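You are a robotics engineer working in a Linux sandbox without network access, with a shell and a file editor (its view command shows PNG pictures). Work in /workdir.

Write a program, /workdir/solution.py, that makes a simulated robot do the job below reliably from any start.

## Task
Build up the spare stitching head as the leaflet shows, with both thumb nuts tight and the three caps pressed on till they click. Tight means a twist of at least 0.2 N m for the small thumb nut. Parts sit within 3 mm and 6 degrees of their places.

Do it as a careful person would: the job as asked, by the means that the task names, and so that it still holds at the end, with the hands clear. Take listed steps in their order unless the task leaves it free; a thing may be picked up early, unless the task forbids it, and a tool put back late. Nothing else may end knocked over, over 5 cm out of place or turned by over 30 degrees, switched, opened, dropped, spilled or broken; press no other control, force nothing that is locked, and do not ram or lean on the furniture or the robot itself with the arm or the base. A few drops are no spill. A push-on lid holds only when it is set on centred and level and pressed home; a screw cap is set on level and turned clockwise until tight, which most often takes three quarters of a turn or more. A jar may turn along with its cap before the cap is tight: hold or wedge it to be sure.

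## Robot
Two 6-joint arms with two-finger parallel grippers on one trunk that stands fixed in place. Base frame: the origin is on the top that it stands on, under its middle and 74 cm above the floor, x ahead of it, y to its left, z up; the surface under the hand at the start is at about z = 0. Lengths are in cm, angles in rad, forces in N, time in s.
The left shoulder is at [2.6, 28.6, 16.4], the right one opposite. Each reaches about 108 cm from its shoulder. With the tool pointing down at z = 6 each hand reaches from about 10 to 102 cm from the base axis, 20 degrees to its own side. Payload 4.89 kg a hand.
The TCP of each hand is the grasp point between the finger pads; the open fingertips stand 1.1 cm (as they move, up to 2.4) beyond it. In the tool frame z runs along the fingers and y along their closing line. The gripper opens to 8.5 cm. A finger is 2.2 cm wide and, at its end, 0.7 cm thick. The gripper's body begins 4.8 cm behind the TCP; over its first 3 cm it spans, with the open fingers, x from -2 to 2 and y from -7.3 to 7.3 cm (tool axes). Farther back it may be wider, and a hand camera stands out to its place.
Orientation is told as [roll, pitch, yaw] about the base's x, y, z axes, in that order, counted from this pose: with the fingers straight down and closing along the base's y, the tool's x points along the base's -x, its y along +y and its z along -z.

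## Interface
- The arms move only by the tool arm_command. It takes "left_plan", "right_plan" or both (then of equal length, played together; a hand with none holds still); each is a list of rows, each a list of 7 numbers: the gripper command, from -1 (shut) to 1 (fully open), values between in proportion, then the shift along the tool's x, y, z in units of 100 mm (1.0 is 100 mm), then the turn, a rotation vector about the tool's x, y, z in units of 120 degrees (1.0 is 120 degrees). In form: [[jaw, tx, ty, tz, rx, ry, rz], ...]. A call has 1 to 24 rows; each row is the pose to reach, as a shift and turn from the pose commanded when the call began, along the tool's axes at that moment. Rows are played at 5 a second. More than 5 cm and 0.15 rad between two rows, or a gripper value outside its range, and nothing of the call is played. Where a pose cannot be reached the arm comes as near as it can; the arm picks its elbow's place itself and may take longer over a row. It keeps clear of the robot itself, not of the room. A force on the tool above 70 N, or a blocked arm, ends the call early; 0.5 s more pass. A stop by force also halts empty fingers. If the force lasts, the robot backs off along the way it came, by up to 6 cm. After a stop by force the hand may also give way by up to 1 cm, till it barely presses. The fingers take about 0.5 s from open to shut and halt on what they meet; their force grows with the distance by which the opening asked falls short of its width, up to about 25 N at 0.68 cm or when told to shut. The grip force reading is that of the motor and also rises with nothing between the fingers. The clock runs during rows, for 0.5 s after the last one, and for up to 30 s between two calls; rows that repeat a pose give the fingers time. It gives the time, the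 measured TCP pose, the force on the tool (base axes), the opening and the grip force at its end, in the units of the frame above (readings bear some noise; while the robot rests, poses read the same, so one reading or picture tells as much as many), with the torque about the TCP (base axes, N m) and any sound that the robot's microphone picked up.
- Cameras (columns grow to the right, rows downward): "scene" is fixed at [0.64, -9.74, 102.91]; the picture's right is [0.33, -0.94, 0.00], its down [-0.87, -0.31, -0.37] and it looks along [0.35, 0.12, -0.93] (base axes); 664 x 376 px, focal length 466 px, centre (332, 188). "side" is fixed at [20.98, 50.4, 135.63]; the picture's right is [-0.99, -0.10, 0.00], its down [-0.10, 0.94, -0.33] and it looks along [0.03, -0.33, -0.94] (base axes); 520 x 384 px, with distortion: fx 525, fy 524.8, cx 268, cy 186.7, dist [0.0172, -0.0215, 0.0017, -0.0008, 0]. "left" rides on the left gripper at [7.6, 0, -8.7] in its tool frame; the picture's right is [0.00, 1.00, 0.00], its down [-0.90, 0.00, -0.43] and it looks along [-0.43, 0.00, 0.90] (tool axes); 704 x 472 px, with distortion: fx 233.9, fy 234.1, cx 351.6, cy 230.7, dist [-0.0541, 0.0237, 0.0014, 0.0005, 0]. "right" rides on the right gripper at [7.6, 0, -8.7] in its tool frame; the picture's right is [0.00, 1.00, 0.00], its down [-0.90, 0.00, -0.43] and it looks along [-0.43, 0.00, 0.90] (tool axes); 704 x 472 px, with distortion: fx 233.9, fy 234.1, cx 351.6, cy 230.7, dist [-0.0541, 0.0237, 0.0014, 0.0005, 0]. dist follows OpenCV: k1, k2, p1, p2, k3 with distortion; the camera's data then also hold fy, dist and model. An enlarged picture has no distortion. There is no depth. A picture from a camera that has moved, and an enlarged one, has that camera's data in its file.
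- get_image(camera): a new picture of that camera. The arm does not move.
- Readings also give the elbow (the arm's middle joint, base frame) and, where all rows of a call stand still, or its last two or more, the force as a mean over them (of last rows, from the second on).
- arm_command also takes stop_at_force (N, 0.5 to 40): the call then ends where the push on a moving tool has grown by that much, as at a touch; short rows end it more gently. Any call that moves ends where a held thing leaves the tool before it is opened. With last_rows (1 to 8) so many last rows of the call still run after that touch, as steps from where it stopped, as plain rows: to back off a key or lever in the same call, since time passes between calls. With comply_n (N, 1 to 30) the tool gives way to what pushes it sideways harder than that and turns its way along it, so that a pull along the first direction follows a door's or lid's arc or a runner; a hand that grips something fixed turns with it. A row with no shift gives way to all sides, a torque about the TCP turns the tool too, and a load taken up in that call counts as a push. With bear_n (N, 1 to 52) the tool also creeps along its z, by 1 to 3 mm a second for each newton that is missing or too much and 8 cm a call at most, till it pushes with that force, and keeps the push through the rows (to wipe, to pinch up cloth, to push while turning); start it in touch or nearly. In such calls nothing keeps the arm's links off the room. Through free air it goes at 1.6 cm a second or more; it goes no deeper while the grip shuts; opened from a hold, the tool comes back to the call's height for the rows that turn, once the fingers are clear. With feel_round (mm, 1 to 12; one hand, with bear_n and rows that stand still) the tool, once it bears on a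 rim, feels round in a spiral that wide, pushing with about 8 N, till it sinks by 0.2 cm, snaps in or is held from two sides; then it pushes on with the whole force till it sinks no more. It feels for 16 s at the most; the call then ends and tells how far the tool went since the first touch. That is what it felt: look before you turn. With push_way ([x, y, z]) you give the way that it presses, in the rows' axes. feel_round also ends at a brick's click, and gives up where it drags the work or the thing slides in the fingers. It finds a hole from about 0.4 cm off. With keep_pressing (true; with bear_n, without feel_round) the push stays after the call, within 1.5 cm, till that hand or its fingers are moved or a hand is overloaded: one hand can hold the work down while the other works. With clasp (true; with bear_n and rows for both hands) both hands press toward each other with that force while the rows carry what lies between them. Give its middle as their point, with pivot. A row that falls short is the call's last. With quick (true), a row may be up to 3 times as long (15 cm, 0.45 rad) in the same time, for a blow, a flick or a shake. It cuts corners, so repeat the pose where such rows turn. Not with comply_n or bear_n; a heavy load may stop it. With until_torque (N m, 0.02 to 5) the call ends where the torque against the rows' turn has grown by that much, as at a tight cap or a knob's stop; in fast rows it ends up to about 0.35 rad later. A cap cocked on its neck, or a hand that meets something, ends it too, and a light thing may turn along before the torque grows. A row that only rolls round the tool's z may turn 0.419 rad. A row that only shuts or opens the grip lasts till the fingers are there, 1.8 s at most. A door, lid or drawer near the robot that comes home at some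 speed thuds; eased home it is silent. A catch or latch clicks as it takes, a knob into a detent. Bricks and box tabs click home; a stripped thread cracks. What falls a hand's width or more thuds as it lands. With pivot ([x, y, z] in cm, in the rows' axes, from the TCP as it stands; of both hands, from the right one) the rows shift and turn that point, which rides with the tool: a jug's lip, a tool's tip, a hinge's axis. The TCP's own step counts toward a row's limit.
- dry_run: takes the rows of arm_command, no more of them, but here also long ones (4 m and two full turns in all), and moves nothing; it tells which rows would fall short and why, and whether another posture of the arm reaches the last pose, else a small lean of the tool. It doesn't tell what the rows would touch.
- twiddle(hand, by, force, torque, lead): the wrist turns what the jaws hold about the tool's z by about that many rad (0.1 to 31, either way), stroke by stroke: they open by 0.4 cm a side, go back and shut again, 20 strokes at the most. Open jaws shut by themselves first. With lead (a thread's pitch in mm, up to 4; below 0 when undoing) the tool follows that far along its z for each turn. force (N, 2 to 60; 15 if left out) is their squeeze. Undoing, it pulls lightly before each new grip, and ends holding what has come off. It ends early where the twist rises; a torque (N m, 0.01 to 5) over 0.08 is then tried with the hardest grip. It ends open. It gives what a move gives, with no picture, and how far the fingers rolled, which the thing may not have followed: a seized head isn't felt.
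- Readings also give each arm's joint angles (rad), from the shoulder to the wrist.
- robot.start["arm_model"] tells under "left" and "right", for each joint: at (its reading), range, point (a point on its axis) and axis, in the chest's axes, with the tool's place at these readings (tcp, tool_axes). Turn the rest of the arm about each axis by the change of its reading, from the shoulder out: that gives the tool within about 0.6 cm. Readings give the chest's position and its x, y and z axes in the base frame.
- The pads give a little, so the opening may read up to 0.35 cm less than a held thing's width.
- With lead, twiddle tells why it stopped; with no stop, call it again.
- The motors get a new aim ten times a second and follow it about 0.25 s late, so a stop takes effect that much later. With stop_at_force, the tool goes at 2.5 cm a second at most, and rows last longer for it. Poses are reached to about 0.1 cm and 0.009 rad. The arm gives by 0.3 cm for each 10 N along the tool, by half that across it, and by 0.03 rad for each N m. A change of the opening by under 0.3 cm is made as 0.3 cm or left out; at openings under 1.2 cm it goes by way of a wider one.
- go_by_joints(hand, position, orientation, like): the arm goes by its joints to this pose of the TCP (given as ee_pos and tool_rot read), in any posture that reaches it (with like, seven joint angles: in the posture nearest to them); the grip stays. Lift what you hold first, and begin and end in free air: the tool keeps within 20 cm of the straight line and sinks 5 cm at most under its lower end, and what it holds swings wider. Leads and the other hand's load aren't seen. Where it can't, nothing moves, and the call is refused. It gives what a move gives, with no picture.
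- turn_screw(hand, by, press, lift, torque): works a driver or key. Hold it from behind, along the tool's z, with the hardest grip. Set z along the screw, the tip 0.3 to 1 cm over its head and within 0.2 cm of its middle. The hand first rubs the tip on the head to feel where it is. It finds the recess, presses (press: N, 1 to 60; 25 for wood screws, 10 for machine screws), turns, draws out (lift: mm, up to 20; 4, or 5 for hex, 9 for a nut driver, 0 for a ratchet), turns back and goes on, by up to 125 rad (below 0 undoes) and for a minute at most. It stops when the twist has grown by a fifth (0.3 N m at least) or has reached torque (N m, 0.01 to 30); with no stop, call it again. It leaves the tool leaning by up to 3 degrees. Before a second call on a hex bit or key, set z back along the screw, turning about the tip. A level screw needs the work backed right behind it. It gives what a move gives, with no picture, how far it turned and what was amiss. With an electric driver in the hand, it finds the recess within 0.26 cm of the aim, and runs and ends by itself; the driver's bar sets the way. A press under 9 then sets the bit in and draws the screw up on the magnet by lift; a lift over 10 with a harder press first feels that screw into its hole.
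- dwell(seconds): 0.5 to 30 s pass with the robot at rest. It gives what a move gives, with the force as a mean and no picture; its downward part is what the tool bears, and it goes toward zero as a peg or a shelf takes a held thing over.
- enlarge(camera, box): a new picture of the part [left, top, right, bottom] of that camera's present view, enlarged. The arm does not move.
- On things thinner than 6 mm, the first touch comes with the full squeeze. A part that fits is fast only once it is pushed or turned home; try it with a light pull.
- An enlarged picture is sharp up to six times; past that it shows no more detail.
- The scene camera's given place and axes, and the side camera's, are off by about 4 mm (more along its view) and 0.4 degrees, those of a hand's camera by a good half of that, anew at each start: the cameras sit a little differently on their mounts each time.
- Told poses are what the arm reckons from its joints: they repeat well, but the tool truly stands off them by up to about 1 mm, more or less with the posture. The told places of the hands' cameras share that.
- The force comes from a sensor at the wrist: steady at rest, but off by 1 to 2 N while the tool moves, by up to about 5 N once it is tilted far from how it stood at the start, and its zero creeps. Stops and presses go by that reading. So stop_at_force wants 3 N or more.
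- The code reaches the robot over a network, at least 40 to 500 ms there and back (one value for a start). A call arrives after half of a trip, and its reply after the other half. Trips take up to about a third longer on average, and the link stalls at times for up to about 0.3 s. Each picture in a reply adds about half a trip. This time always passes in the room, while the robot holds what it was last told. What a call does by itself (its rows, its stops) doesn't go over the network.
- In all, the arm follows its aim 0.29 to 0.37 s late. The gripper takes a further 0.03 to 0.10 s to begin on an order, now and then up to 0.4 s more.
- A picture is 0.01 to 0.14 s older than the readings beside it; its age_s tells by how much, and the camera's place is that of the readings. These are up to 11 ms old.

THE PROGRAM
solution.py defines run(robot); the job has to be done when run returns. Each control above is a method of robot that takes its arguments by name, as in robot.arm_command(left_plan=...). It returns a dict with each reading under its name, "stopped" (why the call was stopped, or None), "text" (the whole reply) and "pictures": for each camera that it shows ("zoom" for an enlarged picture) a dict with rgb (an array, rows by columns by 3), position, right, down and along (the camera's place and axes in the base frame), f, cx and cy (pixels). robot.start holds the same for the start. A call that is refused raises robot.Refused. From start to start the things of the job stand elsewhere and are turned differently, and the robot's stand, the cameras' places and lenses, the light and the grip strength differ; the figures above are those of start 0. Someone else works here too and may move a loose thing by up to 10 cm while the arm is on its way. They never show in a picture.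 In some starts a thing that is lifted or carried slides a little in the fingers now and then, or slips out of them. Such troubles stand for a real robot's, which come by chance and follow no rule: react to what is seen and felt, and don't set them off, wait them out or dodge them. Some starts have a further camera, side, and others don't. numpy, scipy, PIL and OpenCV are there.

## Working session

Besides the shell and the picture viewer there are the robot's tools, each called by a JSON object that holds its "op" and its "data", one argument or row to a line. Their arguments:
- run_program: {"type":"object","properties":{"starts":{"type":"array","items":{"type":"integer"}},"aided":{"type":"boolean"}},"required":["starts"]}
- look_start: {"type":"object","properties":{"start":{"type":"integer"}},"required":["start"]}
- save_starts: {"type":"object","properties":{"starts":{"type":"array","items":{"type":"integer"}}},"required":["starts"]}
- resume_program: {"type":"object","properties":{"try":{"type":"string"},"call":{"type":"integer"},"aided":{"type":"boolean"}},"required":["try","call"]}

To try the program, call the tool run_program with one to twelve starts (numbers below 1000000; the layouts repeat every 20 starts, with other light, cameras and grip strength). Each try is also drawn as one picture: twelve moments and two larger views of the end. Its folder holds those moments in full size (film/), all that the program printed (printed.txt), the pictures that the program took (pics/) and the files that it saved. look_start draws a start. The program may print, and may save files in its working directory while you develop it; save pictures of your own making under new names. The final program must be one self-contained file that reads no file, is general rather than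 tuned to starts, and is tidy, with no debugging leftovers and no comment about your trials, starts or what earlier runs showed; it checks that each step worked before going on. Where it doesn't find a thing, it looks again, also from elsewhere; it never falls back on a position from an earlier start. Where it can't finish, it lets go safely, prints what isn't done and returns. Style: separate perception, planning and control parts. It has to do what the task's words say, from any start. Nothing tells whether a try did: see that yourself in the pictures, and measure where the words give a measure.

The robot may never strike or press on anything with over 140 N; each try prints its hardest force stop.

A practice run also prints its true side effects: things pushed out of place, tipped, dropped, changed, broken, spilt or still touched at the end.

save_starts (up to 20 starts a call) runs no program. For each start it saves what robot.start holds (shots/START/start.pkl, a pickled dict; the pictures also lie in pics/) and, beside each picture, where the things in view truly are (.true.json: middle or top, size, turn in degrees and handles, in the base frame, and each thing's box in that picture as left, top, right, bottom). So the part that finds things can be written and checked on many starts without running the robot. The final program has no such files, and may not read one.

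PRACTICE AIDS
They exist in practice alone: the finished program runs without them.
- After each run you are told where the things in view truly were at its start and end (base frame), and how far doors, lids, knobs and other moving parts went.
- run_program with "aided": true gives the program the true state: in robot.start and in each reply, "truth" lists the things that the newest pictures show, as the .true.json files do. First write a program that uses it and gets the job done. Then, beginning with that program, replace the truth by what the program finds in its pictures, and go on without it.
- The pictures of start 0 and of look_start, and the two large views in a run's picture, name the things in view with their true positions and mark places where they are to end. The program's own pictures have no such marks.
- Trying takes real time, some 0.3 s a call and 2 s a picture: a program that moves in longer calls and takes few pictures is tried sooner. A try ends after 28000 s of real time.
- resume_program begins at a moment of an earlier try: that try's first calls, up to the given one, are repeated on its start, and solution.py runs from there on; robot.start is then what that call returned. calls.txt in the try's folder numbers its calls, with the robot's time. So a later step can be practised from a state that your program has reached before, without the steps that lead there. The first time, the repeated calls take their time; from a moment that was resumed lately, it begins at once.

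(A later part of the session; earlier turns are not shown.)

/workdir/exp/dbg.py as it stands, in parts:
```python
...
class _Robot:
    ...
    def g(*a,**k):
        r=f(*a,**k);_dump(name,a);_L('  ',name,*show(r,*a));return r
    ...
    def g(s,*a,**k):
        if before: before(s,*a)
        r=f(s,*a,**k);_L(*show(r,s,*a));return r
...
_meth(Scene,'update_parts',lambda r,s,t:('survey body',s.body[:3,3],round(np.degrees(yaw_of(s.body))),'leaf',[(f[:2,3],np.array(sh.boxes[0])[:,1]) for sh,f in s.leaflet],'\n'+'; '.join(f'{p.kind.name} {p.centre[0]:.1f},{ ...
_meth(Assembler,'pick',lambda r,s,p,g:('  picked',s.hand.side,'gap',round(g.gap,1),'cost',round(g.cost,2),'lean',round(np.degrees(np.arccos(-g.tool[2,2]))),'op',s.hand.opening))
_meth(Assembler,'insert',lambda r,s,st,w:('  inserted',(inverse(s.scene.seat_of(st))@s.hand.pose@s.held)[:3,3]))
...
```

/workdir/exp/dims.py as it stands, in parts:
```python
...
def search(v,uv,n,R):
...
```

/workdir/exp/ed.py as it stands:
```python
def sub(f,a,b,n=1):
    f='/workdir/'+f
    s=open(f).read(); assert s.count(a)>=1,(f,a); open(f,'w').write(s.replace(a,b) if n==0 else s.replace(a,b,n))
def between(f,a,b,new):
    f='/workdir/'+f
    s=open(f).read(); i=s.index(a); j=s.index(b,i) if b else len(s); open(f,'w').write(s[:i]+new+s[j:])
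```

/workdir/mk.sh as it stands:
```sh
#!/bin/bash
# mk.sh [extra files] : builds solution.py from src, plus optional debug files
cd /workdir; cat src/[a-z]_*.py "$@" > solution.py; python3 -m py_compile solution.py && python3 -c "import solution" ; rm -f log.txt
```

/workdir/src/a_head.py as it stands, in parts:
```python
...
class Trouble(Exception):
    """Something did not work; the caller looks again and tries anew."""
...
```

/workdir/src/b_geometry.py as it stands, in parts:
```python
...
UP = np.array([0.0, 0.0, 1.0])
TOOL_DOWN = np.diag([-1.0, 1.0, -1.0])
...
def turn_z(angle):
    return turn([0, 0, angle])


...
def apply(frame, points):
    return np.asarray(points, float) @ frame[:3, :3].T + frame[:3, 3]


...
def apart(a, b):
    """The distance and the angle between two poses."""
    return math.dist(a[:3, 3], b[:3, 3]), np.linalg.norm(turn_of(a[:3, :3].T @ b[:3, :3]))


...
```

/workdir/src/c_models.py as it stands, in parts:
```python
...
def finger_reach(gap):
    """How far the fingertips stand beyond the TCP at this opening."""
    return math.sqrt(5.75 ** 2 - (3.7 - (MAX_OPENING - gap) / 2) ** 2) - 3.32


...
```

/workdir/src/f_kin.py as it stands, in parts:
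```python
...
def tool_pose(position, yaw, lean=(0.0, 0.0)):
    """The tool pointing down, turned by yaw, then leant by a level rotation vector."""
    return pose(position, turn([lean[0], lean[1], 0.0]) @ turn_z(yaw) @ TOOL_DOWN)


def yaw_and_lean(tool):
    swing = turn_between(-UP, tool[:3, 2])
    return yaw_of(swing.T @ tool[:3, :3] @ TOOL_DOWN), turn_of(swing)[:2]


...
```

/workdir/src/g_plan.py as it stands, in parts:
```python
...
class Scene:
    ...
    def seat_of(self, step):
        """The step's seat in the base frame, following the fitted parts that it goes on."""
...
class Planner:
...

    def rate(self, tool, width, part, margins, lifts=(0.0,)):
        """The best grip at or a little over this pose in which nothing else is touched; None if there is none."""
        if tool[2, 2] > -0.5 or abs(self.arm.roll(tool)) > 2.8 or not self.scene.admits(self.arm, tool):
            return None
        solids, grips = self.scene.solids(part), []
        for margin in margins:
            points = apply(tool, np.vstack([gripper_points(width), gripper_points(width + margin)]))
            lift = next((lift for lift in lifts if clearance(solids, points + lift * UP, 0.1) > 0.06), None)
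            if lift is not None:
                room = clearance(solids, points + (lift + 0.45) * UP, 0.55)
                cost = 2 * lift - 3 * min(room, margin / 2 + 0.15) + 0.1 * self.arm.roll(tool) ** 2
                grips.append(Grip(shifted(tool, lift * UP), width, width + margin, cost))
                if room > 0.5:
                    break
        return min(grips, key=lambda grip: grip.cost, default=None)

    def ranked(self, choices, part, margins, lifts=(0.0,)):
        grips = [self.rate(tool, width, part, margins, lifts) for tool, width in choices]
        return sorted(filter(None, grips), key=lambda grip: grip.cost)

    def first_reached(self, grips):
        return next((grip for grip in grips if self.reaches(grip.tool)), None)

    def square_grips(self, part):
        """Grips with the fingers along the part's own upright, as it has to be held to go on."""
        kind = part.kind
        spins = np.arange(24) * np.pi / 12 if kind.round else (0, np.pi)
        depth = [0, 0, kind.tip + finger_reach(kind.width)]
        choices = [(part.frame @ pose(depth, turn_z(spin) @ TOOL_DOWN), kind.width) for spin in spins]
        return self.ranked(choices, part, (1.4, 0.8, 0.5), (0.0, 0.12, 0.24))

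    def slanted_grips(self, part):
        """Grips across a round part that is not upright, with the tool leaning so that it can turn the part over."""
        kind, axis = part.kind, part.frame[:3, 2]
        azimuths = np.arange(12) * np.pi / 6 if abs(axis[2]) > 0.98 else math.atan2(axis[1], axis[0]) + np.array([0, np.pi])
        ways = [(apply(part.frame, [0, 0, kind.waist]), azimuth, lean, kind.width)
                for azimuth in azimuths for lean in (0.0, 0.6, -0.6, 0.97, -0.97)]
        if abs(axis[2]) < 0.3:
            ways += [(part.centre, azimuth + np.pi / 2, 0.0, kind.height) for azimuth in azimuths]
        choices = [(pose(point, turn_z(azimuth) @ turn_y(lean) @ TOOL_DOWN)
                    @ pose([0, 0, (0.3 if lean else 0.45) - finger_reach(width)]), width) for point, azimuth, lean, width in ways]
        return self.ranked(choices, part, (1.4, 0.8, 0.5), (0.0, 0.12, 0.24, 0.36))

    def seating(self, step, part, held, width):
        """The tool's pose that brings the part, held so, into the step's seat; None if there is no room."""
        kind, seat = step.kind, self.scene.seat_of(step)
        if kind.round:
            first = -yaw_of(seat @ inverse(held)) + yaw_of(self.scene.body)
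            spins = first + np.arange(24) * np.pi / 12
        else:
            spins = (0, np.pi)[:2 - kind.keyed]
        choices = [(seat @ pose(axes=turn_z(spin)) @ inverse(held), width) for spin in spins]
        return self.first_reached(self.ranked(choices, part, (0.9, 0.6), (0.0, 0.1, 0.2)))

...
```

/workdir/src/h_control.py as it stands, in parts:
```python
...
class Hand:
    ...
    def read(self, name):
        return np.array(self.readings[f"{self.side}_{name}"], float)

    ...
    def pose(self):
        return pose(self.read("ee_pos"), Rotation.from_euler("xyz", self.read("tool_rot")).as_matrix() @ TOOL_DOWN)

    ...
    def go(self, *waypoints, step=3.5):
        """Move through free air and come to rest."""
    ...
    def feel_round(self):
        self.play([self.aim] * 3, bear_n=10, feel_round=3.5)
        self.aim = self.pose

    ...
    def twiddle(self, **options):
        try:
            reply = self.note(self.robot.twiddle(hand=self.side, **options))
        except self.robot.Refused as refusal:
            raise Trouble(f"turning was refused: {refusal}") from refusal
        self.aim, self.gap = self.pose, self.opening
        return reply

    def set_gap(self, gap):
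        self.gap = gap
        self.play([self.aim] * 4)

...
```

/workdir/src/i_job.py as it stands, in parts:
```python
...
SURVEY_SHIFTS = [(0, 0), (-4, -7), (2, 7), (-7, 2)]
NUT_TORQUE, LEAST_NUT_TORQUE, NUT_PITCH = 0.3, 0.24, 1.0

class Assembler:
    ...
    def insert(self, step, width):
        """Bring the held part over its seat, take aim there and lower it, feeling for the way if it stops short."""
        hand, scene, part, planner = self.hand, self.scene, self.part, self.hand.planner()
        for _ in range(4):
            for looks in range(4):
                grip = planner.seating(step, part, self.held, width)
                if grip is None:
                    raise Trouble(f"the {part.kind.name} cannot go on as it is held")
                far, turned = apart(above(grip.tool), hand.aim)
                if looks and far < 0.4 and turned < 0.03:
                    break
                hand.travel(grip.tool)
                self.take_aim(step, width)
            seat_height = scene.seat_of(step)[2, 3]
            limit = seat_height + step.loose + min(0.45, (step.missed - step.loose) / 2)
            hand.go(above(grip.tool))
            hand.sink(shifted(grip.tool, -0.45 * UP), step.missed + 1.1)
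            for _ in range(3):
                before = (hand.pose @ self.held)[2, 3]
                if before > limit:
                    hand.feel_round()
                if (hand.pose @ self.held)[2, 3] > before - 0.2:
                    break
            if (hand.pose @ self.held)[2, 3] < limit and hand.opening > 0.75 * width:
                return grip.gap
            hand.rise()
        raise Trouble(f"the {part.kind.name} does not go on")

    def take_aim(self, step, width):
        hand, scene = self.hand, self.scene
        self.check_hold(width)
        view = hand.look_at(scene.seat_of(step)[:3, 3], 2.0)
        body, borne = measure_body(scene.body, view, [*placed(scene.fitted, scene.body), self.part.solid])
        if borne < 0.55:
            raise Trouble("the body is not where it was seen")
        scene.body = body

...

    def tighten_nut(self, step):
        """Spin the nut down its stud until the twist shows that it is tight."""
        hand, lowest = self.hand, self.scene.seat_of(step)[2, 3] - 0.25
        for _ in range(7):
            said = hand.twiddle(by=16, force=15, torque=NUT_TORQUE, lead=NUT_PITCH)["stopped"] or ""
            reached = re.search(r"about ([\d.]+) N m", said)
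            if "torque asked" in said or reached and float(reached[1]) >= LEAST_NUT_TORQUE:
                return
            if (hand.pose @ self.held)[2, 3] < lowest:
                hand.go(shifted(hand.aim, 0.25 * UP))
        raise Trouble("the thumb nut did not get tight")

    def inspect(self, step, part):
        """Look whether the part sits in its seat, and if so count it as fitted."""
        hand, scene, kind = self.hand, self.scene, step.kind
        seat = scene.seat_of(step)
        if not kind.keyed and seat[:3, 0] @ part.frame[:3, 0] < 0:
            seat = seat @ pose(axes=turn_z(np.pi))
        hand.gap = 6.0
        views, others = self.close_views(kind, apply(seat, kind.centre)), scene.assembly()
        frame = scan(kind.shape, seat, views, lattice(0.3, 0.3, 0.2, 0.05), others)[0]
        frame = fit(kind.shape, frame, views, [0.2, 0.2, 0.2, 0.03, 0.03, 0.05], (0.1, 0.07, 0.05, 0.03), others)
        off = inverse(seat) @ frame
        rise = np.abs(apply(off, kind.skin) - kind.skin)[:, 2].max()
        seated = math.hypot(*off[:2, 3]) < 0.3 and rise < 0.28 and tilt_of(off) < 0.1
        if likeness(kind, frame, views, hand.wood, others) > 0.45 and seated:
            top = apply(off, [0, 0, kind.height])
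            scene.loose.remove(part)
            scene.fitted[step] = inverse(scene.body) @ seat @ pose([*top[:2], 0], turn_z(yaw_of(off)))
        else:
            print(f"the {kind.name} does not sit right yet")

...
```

```bash
cd /workdir; cat > exp/lg.sh <<'EOF'
#!/bin/bash
# lg.sh run_glob from to : compact log
awk -v a=${2:-0} -v b=${3:-99999} '/^\[/{n=substr($0,2,4)+0} n>=a&&n<=b' /workdir/runs/$1/log.txt | sed -e "s/arm_command {'stop_at_force': 5} stopped in row \([0-9]*\) (\(.\)[a-z]* hand): FORCE/touch r\1 \2/" -e "s/arm_command {'bear_n': 10, 'feel_round': 3.5} the [a-z]* tool went since the first touch:/feel/" -e "s/| stopped in row 3 ([a-z]* hand): it sank and bears again, or is held from two sides/ok/" -e "s/{'hand': '[a-z]*', 'by'/{/" -e 's/  */ /g' | cut -c1-${W:-420}
EOF
chmod +x exp/lg.sh; exp/lg.sh 017_start201 120 260; echo; exp/lg.sh 017_start201 440 600 | grep -v measure_; echo; exp/lg.sh 017_start216 0 130;  exp/lg.sh 017_start216 235 400 | grep -v measure_; exp/lg.sh 017_start216 500 670
```

```text
[ 121] locate crank arm [41.55 10.34 1.8 ] moved [ 0.09 -0.1 0.01] tilt 0 score 0.77
[ 129] picked left gap 3.6 cost -1.52 lean 0 op 2.2
[ 133] measure_hold [-0.05 0.1 0.08] [0. 0. 0.] 0.7
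[ 134] measure_body [ 0.01 -0.03 0.01] 0.82
[ 136] touch r16 l
[ 137] feel [-0.06, -0.07, -0.01] ok
[ 137] inserted [-0.06 -0.07 -0.09]
[ 147] inspect crank arm [0.03 0.02 0.01] 0.3 0.63 251
[ 147] >> fitted the crank arm
[ 155] locate driver bar [39.83 46.38 2.07] moved [-0. 0. 0.01] tilt 0 score 0.9
[ 163] picked left gap 2.8 cost -1.58 lean 0 op 1.4
[ 168] measure_hold [-0.04 -0.04 -0.11] [0.01 3.16 0.09] 0.88
[ 169] measure_body [0.01 0.01 0. ] 0.75
[ 169] >> the driver bar cannot go on as it is held; looking again
[ 174] touch r24 l
[ 176] put down [44.13 21.86] [0. 0. 1.]
[ 199] setting [36.97 13.02] [31.98 13.06 1.2 ] 0.87
[ 199] survey body [31.98 13.06 1.2 ] -90 leaf [(array([54.77, 0.81]), array([-4.66, 34.79]))] 
crank cap 40.0,-4.7 0.97 t2; drive link 27.0,40.1 0.98 t1; driver bar 44.4,21.9 0.98 t1; face plate 33.3,40.1 0.92 t5; feed roller 48.6,-5.0 0.83 t2; feed roller 37.6,-19.2 0.80 t3; roller cap 13.4,8.5 0.97 t1; roller cap 17.0,9.0 0.93 t179; swivel's holder 46.5,14.0 0.89 t2; thumb nut 33.7,-6.2 0.94 t2; thumb nut 43.4,-14.7 0.91 t0; wire roller 52.4,-13.7 0.93 t1; wire roller 48.7,2.4 0.90 t1; wire roller 48.7,-9.6 
[ 207] locate driver bar [44.41 21.93 2.09] moved [0.03 0.06 0.02] tilt 0 score 0.8
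[ 215] picked right gap 2.8 cost -1.58 lean 0 op 1.4
[ 219] measure_hold [-0. 0.05 0.02] [0. 0. 0.] 0.82
[ 220] measure_body [ 0.13 -0.01 0.01] 0.76
[ 222] touch r22 r
[ 222] inserted [-0.04 -0.01 -0.05]
[ 232] inspect driver bar [-0.12 -0.08 -0.03] 1.1 0.88 391
[ 232] >> fitted the driver bar
[ 240] locate drive link [27.04 40.05 2.33] moved [ 0.08 -0.05 0.73] tilt 0 score 0.87
[ 248] picked right gap 3.2 cost -1.63 lean 0 op 1.8
[ 252] measure_hold [-0.08 0.01 0.03] [0. 0. 0.] 0.88
[ 253] measure_body [-0.05 0.04 0.01] 0.84
[ 255] touch r22 r
[ 255] inserted [ 0.01 -0. -0.01]

[ 440] inspect feed roller [-0. -0.02 0.05] 0.1 0.93 675
[ 440] >> fitted the feed roller
[ 448] locate roller cap [17.16 9.1 0.58] moved [0.13 0.11 0.02] tilt 180 score 0.85
[ 456] picked right gap 3.1 cost -0.93 lean 34 op 1.56
[ 461] touch r5 r
[ 463] put down [ 27.78 -12.78] [ 0.5 0.87 -0. ]
[ 471] locate roller cap [13.51 8.59 0.59] moved [ 0.1 0.06 -0.01] tilt 0 score 0.75
[ 479] picked right gap 3.1 cost -1.65 lean 0 op 1.68
[ 486] touch r20 r
[ 486] inserted [-0.02 0.04 0.18]
[ 490] touch r11 r
[ 491] arm_command {'bear_n': 25} heard: snap
[ 492] pressed 25 [33.75 7.11 9.97] True
[ 501] inspect roller cap [0.03 0.01 0.09] 0.8 0.59 769
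[ 501] >> fitted the roller cap
[ 514] locate roller cap [ 29.62 -13.88 2.06] moved [-0.07 -0.03 0.02] tilt 88 score 0.76
[ 522] picked left gap 3.1 cost -0.93 lean 56 op 1.68
[ 527] touch r4 l
[ 529] put down [ 28.93 -12.62] [0. 0. 1.]
[ 537] locate roller cap [ 29.59 -13.95 1.81] moved [-0.1 -0.05 0.01] tilt 0 score 0.89
[ 545] picked left gap 3.1 cost -1.65 lean 0 op 1.68
[ 557] touch r19 l
[ 557] inserted [ 0.01 -0.04 0.27]
[ 561] touch r11 l
[ 562] arm_command {'bear_n': 25} heard: snap
[ 563] pressed 25 [30.38 6.93 10.15] True
[ 572] inspect roller cap [-0.01 -0.01 0.06] 0.2 0.85 882
[ 572] >> fitted the roller cap
[ 580] locate crank cap [40.09 -4.79 1.88] moved [ 0.11 -0.04 0.08] tilt 0 score 0.76
[ 588] picked left gap 2.9 cost -1.65 lean 0 op 1.48
[ 600] touch r12 l

[ 27] setting [32.25 8.23] [27.04 8.3 1.2 ] 0.86
[ 40] calibrate 0.79 [27.12 7.98 1.2 ] [-0.02 -0.28 0.44] [ 0.15 -0.06 -0.06]
[ 57] calibrate 0.84 [27.06 8.1 1.2 ] [-0.25 -0.01 -0.02] [-0. 0.03 -0.04]
[ 57] survey body [27.06 8.1 1.2 ] -90 leaf [(array([49.4 , -3.81]), array([-9.04, 32.96]))] 
bender bar 49.1,37.9 0.69 t5; crank arm 42.7,0.0 0.92 t1; crank cap 44.7,25.7 0.95 t1; drive link 22.1,35.2 0.93 t3; driver bar 39.2,41.7 0.96 t1; face plate 28.5,34.9 0.85 t2; feed roller 37.0,-22.4 0.86 t3; feed roller 41.4,-6.3 0.86 t3; roller cap 14.8,-8.2 0.91 t2; roller cap 13.3,-4.7 0.91 t180; swivel's holder 41.5,9.0 0.85 t4; thumb nut 29.6,-32.3 0.91 t0; thumb nut 34.1,-29.7 0.91 t0; wire roller 49.7,-23.0 0
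[ 71] locate bender bar [49.42 36.96 1.34] moved [ 0.28 -0.91 0.66] tilt 24 score 0.67
[ 80] picked left gap 4.6 cost -1.37 lean 24 op 3.19
[ 84] measure_hold [-0.01 0.07 0.03] [0. 0. 0.] 0.79
[ 85] measure_body [ 0.08 -0.15 0. ] 0.69
[ 87] touch r21 l
[ 87] inserted [-0.02 0.02 0.21]
[ 97] >> the bender bar does not sit right yet
[ 97] inspect bender bar [-0.12 -0.06 0.33] 4.1 0.8 168
[ 105] locate bender bar [27.12 17. 5.21] moved [-0.03 0.01 0.09] tilt 4 score 0.8
[ 112] picked left gap 4.6 cost -1.3 lean 4 op 3.19
[ 116] measure_hold [-0.01 0.03 0.09] [0. 0. 0.] 0.69
[ 117] measure_body [-0. 0.01 -0.01] 0.69
[ 119] touch r18 l
[ 120] feel [-0.03, -0.07, -0.63] ok
[ 120] inserted [ 0.05 -0.01 -0.21]
[ 130] inspect bender bar [ 0.04 -0.05 -0.01] 2.7 0.8 218
[ 130] >> fitted the bender bar
[ 236] inspect drive link [ 0.05 0.01 -0.02] 1.3 0.79 380
[ 236] >> fitted the drive link
[ 244] locate wire roller [38.38 -2.01 1.83] moved [-0.01 0.06 0.03] tilt 0 score 0.82
[ 252] >> the fingers did not close on the wire roller; looking again
[ 278] setting [31.95 8. ] [27.06 8.07 1.2 ] 0.84
[ 278] survey body [27.06 8.07 1.2 ] -90 leaf [(array([49.2 , 12.26]), array([-26.61, 16.74]))] 
crank cap 44.8,25.7 0.97 t2; face plate 28.5,35.0 0.86 t3; feed roller 41.4,-6.3 0.86 t2; feed roller 37.0,-22.4 0.84 t2; roller cap 13.4,-4.7 0.89 t180; roller cap 14.9,-8.2 0.85 t2; swivel's holder 41.5,9.0 0.83 t1; thumb nut 34.1,-29.8 0.96 t3; thumb nut 29.6,-32.4 0.88 t1; wire roller 43.4,-16.6 0.90 t0; wire roller 49.7,-23.0 0.90 t88; wire roller 35.3,-10.0 0.90 t0; wire swivel 37.7,4.4 0.95 t180
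[ 286] locate wire roller [ 35.35 -10.04 1.79] moved [ 0.04 -0.02 -0.01] tilt 0 score 0.89
[ 294] picked left gap 3.0 cost -1.65 lean 0 op 1.55
[ 311] touch r4 l
[ 311] inserted [0.02 0.04 0.01]
[ 321] inspect wire roller [-0.01 0.04 0.05] 0.3 0.89 511
[ 321] >> fitted the wire roller
[ 329] locate wire roller [ 43.45 -16.61 1.85] moved [ 0.04 -0.02 0.05] tilt 0 score 0.9
[ 337] picked left gap 3.0 cost -1.65 lean 0 op 1.55
[ 350] touch r4 l
[ 350] inserted [ 0.09 -0.02 -0.02]
[ 360] inspect wire roller [ 0.04 -0.01 -0.02] 0.5 0.84 568
[ 360] >> fitted the wire roller
[ 368] locate wire roller [ 49.71 -23.04 0.8 ] moved [-0.02 -0.06 -0.01] tilt 90 score 0.77
[ 376] picked left gap 3.0 cost -1.58 lean 0 op 1.55
[ 381] touch r4 l
[ 383] put down [ 27.62 -16.03] [1. 0.04 0. ]
[ 391] locate wire roller [ 27.57 -16.15 1.9 ] moved [-0.04 -0.11 -0.1 ] tilt 89 score 0.74
[ 393] dry left hand would fall short: row 8, 9, 10, 11 (row 8: the arm would meet the other arm; short by 0.4 cm and 0.035 rad; no clear posture reaches the las
[ 394] dry left hand would fall short: row 20, 21, 22 (row 20: the arm would meet the other arm; short by 2.6 cm and 0.052 rad; no clear posture reaches the last
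[ 395] dry left hand would fall short: row 11, 12, 13, 14, 15 (row 11: the arm would meet the robot's body; short by 0.6 cm and 0.052 rad; no clear posture reach
[ 396] dry left hand would fall short: row 19, 20, 21, 22 (row 19: the arm would meet the robot's body; short by 1.0 cm and 0.052 rad; no clear posture reaches t
[ 397] dry left hand would fall short: row 11, 12, 13, 14, 15 (row 11: the arm would meet the robot's body; short by 0.9 cm and 0.105 rad; no clear posture reach
[ 398] dry left hand would fall short: row 18, 19, 20, 21, 22 (row 18: the arm would meet the robot's body; short by 0.9 cm and 0.035 rad; no clear posture reach
[ 502] picked left gap 4.8 cost -1.65 lean 0 op 3.41
[ 506] measure_hold [-0.01 -0.07 -0.02] [0. 0. 0.] 0.89
[ 507] measure_body [ 0.01 -0.03 0.01] 0.82
[ 510] touch r6 l
[ 510] inserted [ 0.07 -0.01 0.03]
[ 520] inspect feed roller [ 0.01 -0.03 0.04] 0.4 0.79 783
[ 520] >> fitted the feed roller
[ 528] locate roller cap [13.45 -4.71 0.66] moved [ 0.04 -0.03 0.09] tilt 180 score 0.82
[ 536] picked left gap 2.5 cost -1.17 lean 34 op 1.55
[ 541] touch r5 l
[ 543] put down [ 28.66 -17.89] [-0.5 0.87 -0. ]
[ 551] locate roller cap [14.95 -8.21 0.62] moved [ 0.1 -0.06 0.02] tilt 0 score 0.71
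[ 559] locate roller cap [ 27.54 -16.11 2.08] moved [-0.02 -0.08 0.04] tilt 86 score 0.62
[ 567] picked left gap 3.1 cost -1.41 lean 34 op 1.67
[ 572] touch r4 l
[ 574] put down [ 28.49 -17.53] [0. 0. 1.]
[ 582] locate roller cap [ 27.64 -15.97 1.76] moved [ 0. 0.02 -0.04] tilt 0 score 0.89
[ 590] picked left gap 3.1 cost -1.65 lean 0 op 1.67
[ 594] measure_hold [-0.04 0. -0.04] [0. 0. 0.] 0.88
[ 595] measure_body [-0. 0.01 0.01] 0.81
[ 597] touch r19 l
[ 597] inserted [-0.02 -0.01 0.17]
[ 601] touch r10 l
[ 602] arm_command {'bear_n': 25} heard: snap
[ 603] pressed 25 [28.83 2. 10.01] True
[ 612] inspect roller cap [-0.02 0.02 -0.01] 0.4 0.72 930
[ 612] >> fitted the roller cap
[ 625] locate roller cap [14.84 -8.09 0.65] moved [-0.11 0.12 0.03] tilt 0 score 0.77
[ 625] >> neither hand can get at the roller cap; looking again
[ 648] setting [32.02 8.07] [27.05 8.07 1.2 ] 0.88
[ 648] survey body [27.05 8.07 1.2 ] -90 leaf [(array([49.33, -1.59]), array([-11.41, 33.14]))] 
crank cap 44.8,25.8 0.97 t0; face plate 28.5,35.4 0.91 t2; roller cap 14.8,-8.1 0.91 t1; swivel's holder 41.5,9.2 0.84 t3; thumb nut 29.6,-32.4 0.91 t1; thumb nut 34.1,-29.8 0.86 t0; wire swivel 37.8,4.4 0.95 t0
[ 656] locate roller cap [14.96 -8.22 0.62] moved [ 0.13 -0.07 0.02] tilt 0 score 0.7
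[ 669] locate roller cap [14.87 -8.12 0.7 ] moved [-0.09 0.09 0.09] tilt 0 score 0.63
[ 669] >> neither hand can get at the roller cap; looking again
```

```bash
cd /workdir; exp/lg.sh 017_start216 398 470 | grep -v measure_ | cut -c1-170 | awk '!/dry/||(++n%8==0)'; echo; exp/lg.sh 017_start207 | grep -v "measure_\|>> fitted\|touch" | cut -c1-150 | tail -50; exp/lg.sh 017_start201 600 | grep -v "measure_\|>> fitted\|touch" | cut -c1-150
```

```text
[ 405] picked left gap 3.0 cost -1.08 lean 34 op 1.61
[ 418] put down [ 19.56 -12.89] [0. 0. 1.]
[ 426] locate wire roller [ 21.22 -11.91 1.82] moved [-0.06 -0.11 0.02] tilt 0 score 0.65
[ 434] picked left gap 3.0 cost -1.65 lean 0 op 1.55
[ 442] touch r3 l
[ 442] inserted [0.02 0.03 0.03]
[ 452] inspect wire roller [-0. 0.04 0.04] 0.2 0.94 690
[ 452] >> fitted the wire roller
[ 460] locate feed roller [41.45 -6.39 1.95] moved [ 0.06 -0.05 0.05] tilt 0 score 0.76
[ 468] picked left gap 4.8 cost -1.65 lean 0 op 3.29

[ 344] inspect feed roller [-0. -0.02 0.05] 0.3 0.89 450
[ 352] locate feed roller [ 34.48 -24.42 1.87] moved [ 0.04 0.05 -0.04] tilt 0 score 0.9
[ 360] picked right gap 4.8 cost -1.65 lean 0 op 3.36
[ 368] inserted [0.01 0.03 0.03]
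[ 378] inspect feed roller [0.02 0.05 0.01] 0.3 0.92 493
[ 391] locate roller cap [ 19.78 -20.25 0.83] moved [-0.08 -0.11 0.23] tilt 87 score 0.65
[ 399] picked left gap 3.1 cost -0.93 lean 34 op 1.68
[ 406] put down [ 29.29 -20.94] [0. 0. 1.]
[ 414] locate roller cap [ 27.67 -20.31 1.76] moved [ 0.07 -0.13 -0.05] tilt 0 score 0.88
[ 422] picked left gap 3.1 cost -1.65 lean 0 op 1.68
[ 429] inserted [-0.01 -0. 0.19]
[ 434] arm_command {'bear_n': 25} heard: snap
[ 435] pressed 25 [33.79 -3.02 10.02] True
[ 444] inspect roller cap [-0.01 0.03 -0.02] 0.4 0.8 597
[ 452] locate roller cap [ 5.12 -21.51 0.59] moved [ 0.09 -0.14 -0.01] tilt 0 score 0.73
[ 460] picked left gap 3.1 cost -1.65 lean 0 op 1.68
[ 477] inserted [-0. -0.02 0.28]
[ 482] arm_command {'bear_n': 25} heard: snap
[ 483] pressed 25 [30.29 -3.06 10.12] True
[ 492] inspect roller cap [ 0.03 0.02 -0.01] 0.5 0.8 659
[ 500] locate crank cap [ 52.19 -18.5 1.82] moved [0.03 0.01 0.02] tilt 0 score 0.78
[ 508] picked left gap 2.9 cost -1.65 lean 0 op 1.47
[ 520] inserted [0.07 0.06 0.26]
[ 525] arm_command {'bear_n': 25} heard: snap
[ 526] pressed 25 [33.71 2.33 10.97] True
[ 535] inspect crank cap [ 0.03 -0.04 0.02] 0.6 0.84 714
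[ 543] locate face plate [33.55 29.97 2.21] moved [-0.04 -0.17 0.6 ] tilt 0 score 0.89
[ 551] picked left gap 5.8 cost -1.42 lean 0 op 4.41
[ 559] inserted [-0.01 0.03 -0. ]
[ 569] inspect face plate [-0.02 -0. 0.03] 1.1 0.85 760
[ 577] locate thumb nut [ 44.11 -23.94 1.87] moved [ 0.05 -0.12 -0.04] tilt 0 score 0.88
[ 585] picked left gap 4.0 cost -1.65 lean 0 op 2.55
[ 592] inserted [0.02 0.05 0.56]
[ 593] twiddle {: 16, 'force': 15, 'torque': 0.3, 'lead': 1.0} fingers rolled: 16.005 | strokes: 7
[ 594] twiddle {: 16, 'force': 15, 'torque': 0.3, 'lead': 1.0} fingers rolled: 16.005 | strokes: 7
[ 595] twiddle {: 16, 'force': 15, 'torque': 0.3, 'lead': 1.0} fingers rolled: 5.882 | strokes: 5 | stopped: the twist at the wrist rose to the torque
[ 605] inspect thumb nut [-0.01 0.01 0. ] 0.3 0.59 1097
[ 618] locate thumb nut [ 51.51 -35.33 1.84] moved [ 0.05 -0. -0.06] tilt 0 score 0.8
[ 626] picked right gap 4.0 cost -1.65 lean 0 op 2.52
[ 633] inserted [-0.01 0.05 0.59]
[ 634] twiddle {: 16, 'force': 15, 'torque': 0.3, 'lead': 1.0} fingers rolled: 16.005 | strokes: 7
[ 635] twiddle {: 16, 'force': 15, 'torque': 0.3, 'lead': 1.0} fingers rolled: 16.005 | strokes: 7
[ 636] twiddle {: 16, 'force': 15, 'torque': 0.3, 'lead': 1.0} fingers rolled: 5.62 | strokes: 5 | stopped: the twist at the wrist rose to the torque 
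[ 646] inspect thumb nut [0.01 0. 0.02] 0.5 0.86 1433
[ 654] locate wire swivel [44.4 19.25 2.35] moved [ 0.16 0.06 -0.05] tilt 0 score 0.77
[ 662] picked right gap 2.8 cost -1.65 lean 0 op 1.35
[ 670] feel [-0.06, -0.06, -0.01] ok
[ 670] inserted [ 0.06 -0.05 0.11]
[ 680] inspect wire swivel [ 0.03 -0.04 0.02] 0.3 0.81 1480
[ 684] >> the stitching head is built up
[ 601] feel [-0.07, 0.03, -0.19]
[ 601] inserted [-0.01 -0. 0.01]
[ 607] arm_command {'bear_n': 25} heard: snap
[ 608] pressed 25 [33.84 12.27 10.92] True
[ 617] inspect crank cap [-0.03 -0.11 0.05] 0.7 0.82 1007
[ 625] locate face plate [33.55 39.97 2.25] moved [ 0.24 -0.16 0.66] tilt 0 score 0.86
[ 633] picked left gap 5.8 cost -1.52 lean 0 op 4.4
[ 641] inserted [-0.04 0. -0.01]
[ 651] inspect face plate [-0.02 0.05 0.03] 0.9 0.81 1061
[ 659] locate thumb nut [33.68 -6.31 1.95] moved [ 0.02 -0.09 0.05] tilt 0 score 0.79
[ 667] picked left gap 4.0 cost -1.64 lean 0 op 2.56
[ 674] inserted [-0. 0.02 0.62]
[ 675] twiddle {: 16, 'force': 15, 'torque': 0.3, 'lead': 1.0} fingers rolled: 16.005 | strokes: 7
[ 676] twiddle {: 16, 'force': 15, 'torque': 0.3, 'lead': 1.0} fingers rolled: 16.005 | strokes: 7
[ 677] twiddle {: 16, 'force': 15, 'torque': 0.3, 'lead': 1.0} fingers rolled: 12.654 | strokes: 9 | stopped: the twist at the wrist rose to the torqu
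[ 687] inspect thumb nut [-0.04 0. 0.05] 0.4 0.83 1450
[ 695] locate thumb nut [ 43.49 -14.69 1.96] moved [ 0.1 -0.04 0.06] tilt 0 score 0.84
[ 703] picked left gap 4.0 cost -1.65 lean 0 op 2.56
[ 710] inserted [-0.02 0.05 0.63]
[ 711] twiddle {: 16, 'force': 15, 'torque': 0.3, 'lead': 1.0} fingers rolled: 16.005 | strokes: 7
[ 712] twiddle {: 16, 'force': 15, 'torque': 0.3, 'lead': 1.0} fingers rolled: 16.005 | strokes: 7
[ 713] twiddle {: 16, 'force': 15, 'torque': 0.3, 'lead': 1.0} fingers rolled: 12.514 | strokes: 9
[ 715] twiddle {: 16, 'force': 15, 'torque': 0.3, 'lead': 1.0} fingers rolled: 6.318 | strokes: 5 | stopped: the twist at the wrist rose to the torque
[ 725] inspect thumb nut [-0.01 -0.02 0.02] 0.4 0.86 1848
[ 733] locate wire swivel [50.22 32.7 2.4 ] moved [0.07 0.02 0.1 ] tilt 0 score 0.74
[ 741] picked left gap 2.8 cost -1.65 lean 0 op 1.36
[ 749] feel [-0.13, -0.06, -0.01] ok
[ 749] inserted [ 0.05 -0.09 0.14]
[ 759] inspect wire swivel [ 0.02 -0.07 0.01] 0.4 0.78 1902
[ 763] >> the stitching head is built up
```

```bash
cd /workdir; python3 - <<'EOF'
exec(open('/workdir/exp/ed.py').read())
sub('exp/dbg.py','np.arccos(-g.tool[2,2])','np.arccos(min(1,-g.tool[2,2]))')
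sub('exp/dbg.py',"'op',s.hand.opening)","'op',s.hand.opening,'F',s.hand.read('grip_force'),'held',apply(s.held,p.kind.centre))")
between('src/g_plan.py','    def square_grips(','    def slanted_grips(','''    def square_grips(self, part):
        """Grips with the fingers along the part's own upright, as it has to be held to go on; off centre if need be."""
        kind, grips = part.kind, []
        spins = np.arange(24) * np.pi / 12 if kind.round else (0, np.pi)
        depth = [0, 0, kind.tip + finger_reach(kind.width)]
        for aside in (0.0, 0.35, 0.7) if kind.radius < 3 else (0.0, 0.7, 1.4):
            choices = [(part.frame @ pose(depth, turn_z(spin) @ TOOL_DOWN) @ pose([x, 0, 0]), kind.width)
                       for spin in spins for x in {aside, -aside}]
            grips += self.ranked(choices, part, (1.4, 0.8, 0.5), (0.0, 0.12, 0.24), aside)
            if sum(grip.cost < -0.9 for grip in grips) > len(spins) / 4:
                break
        return sorted(grips, key=lambda grip: grip.cost)

''')
between('src/g_plan.py','    def ranked(','    def first_reached(','''    def ranked(self, choices, part, margins, lifts, handicap=0.0):
        grips = list(filter(None, (self.rate(tool, width, part, margins, lifts) for tool, width in choices)))
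        for grip in grips:
            grip.cost += handicap
        return sorted(grips, key=lambda grip: grip.cost)

''')
sub('src/g_plan.py','def rate(self, tool, width, part, margins, lifts=(0.0,)):','def rate(self, tool, width, part, margins, lifts):')
sub('src/g_plan.py','(0.9, 0.6), (0.0, 0.1, 0.2)))','(0.9, 0.6), (0.0, 0.1, 0.2, 0.3, 0.4)))')
sub('src/i_job.py','''            seat_height = scene.seat_of(step)[2, 3]
            limit = seat_height + step.loose + min(0.45, (step.missed - step.loose) / 2)
''','''            home = scene.seat_of(step)[2, 3] + step.loose
''')
sub('src/i_job.py','''            for _ in range(3):
                before = (hand.pose @ self.held)[2, 3]
                if before > limit:
                    hand.feel_round()
                if (hand.pose @ self.held)[2, 3] > before - 0.2:
                    break
            if (hand.pose @ self.held)[2, 3] < limit and hand.opening > 0.75 * width:
                return grip.gap
''','''            for _ in range(3):
                before = self.foot_height()
                if before > home + 0.17:
                    hand.feel_round()
                if self.foot_height() > before - 0.2:
                    break
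            if self.foot_height() < home + min(0.45, (step.missed - step.loose) / 2) and hand.opening > 0.75 * width:
                return grip.gap
''')
sub('src/i_job.py','''    def take_aim(self''','''    def foot_height(self):
        return (self.hand.pose @ self.held)[2, 3]

    def take_aim(self''')
between('src/i_job.py','    def tighten_nut(','    def inspect(','''    def tighten_nut(self, step):
        """Spin the nut down its stud until the twist shows that it is tight."""
        hand, seat = self.hand, self.scene.seat_of(step)[:3, 3]
        grasp = seat + (step.kind.tip + finger_reach(step.kind.width)) * UP
        start = tool_pose(grasp + step.loose * UP, yaw_and_lean(hand.aim)[0])
        far, turned = apart(start, hand.pose)
        if far > 0.22 or turned > 0.02:
            hand.set_gap(step.kind.width + 0.8)
            hand.go(start, step=0.3)
        for torque in NUT_TORQUES:
            said = hand.twiddle(by=16, force=15, torque=torque, lead=NUT_PITCH)["stopped"] or ""
            reached = re.search(r"about ([\\d.]+) N m", said)
            if "torque asked" in said or reached and float(reached[1]) >= torque - 0.04:
                return
            if hand.pose[2, 3] < grasp[2] - 0.2:
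                hand.go(pose([*hand.aim[:2, 3], grasp[2] + 0.1], hand.aim[:3, :3]))
        raise Trouble("the thumb nut did not get tight")

''')
sub('src/i_job.py','NUT_TORQUE, LEAST_NUT_TORQUE, NUT_PITCH = 0.3, 0.24, 1.0','NUT_PITCH = 1.0\nNUT_TORQUES = (0.3, 0.3, 0.3, 0.3, 0.27, 0.27, 0.25, 0.25)  # a weak grip slips before it reaches the higher ones')
EOF
./mk.sh exp/dbg.py
```

```text
(no output)
```

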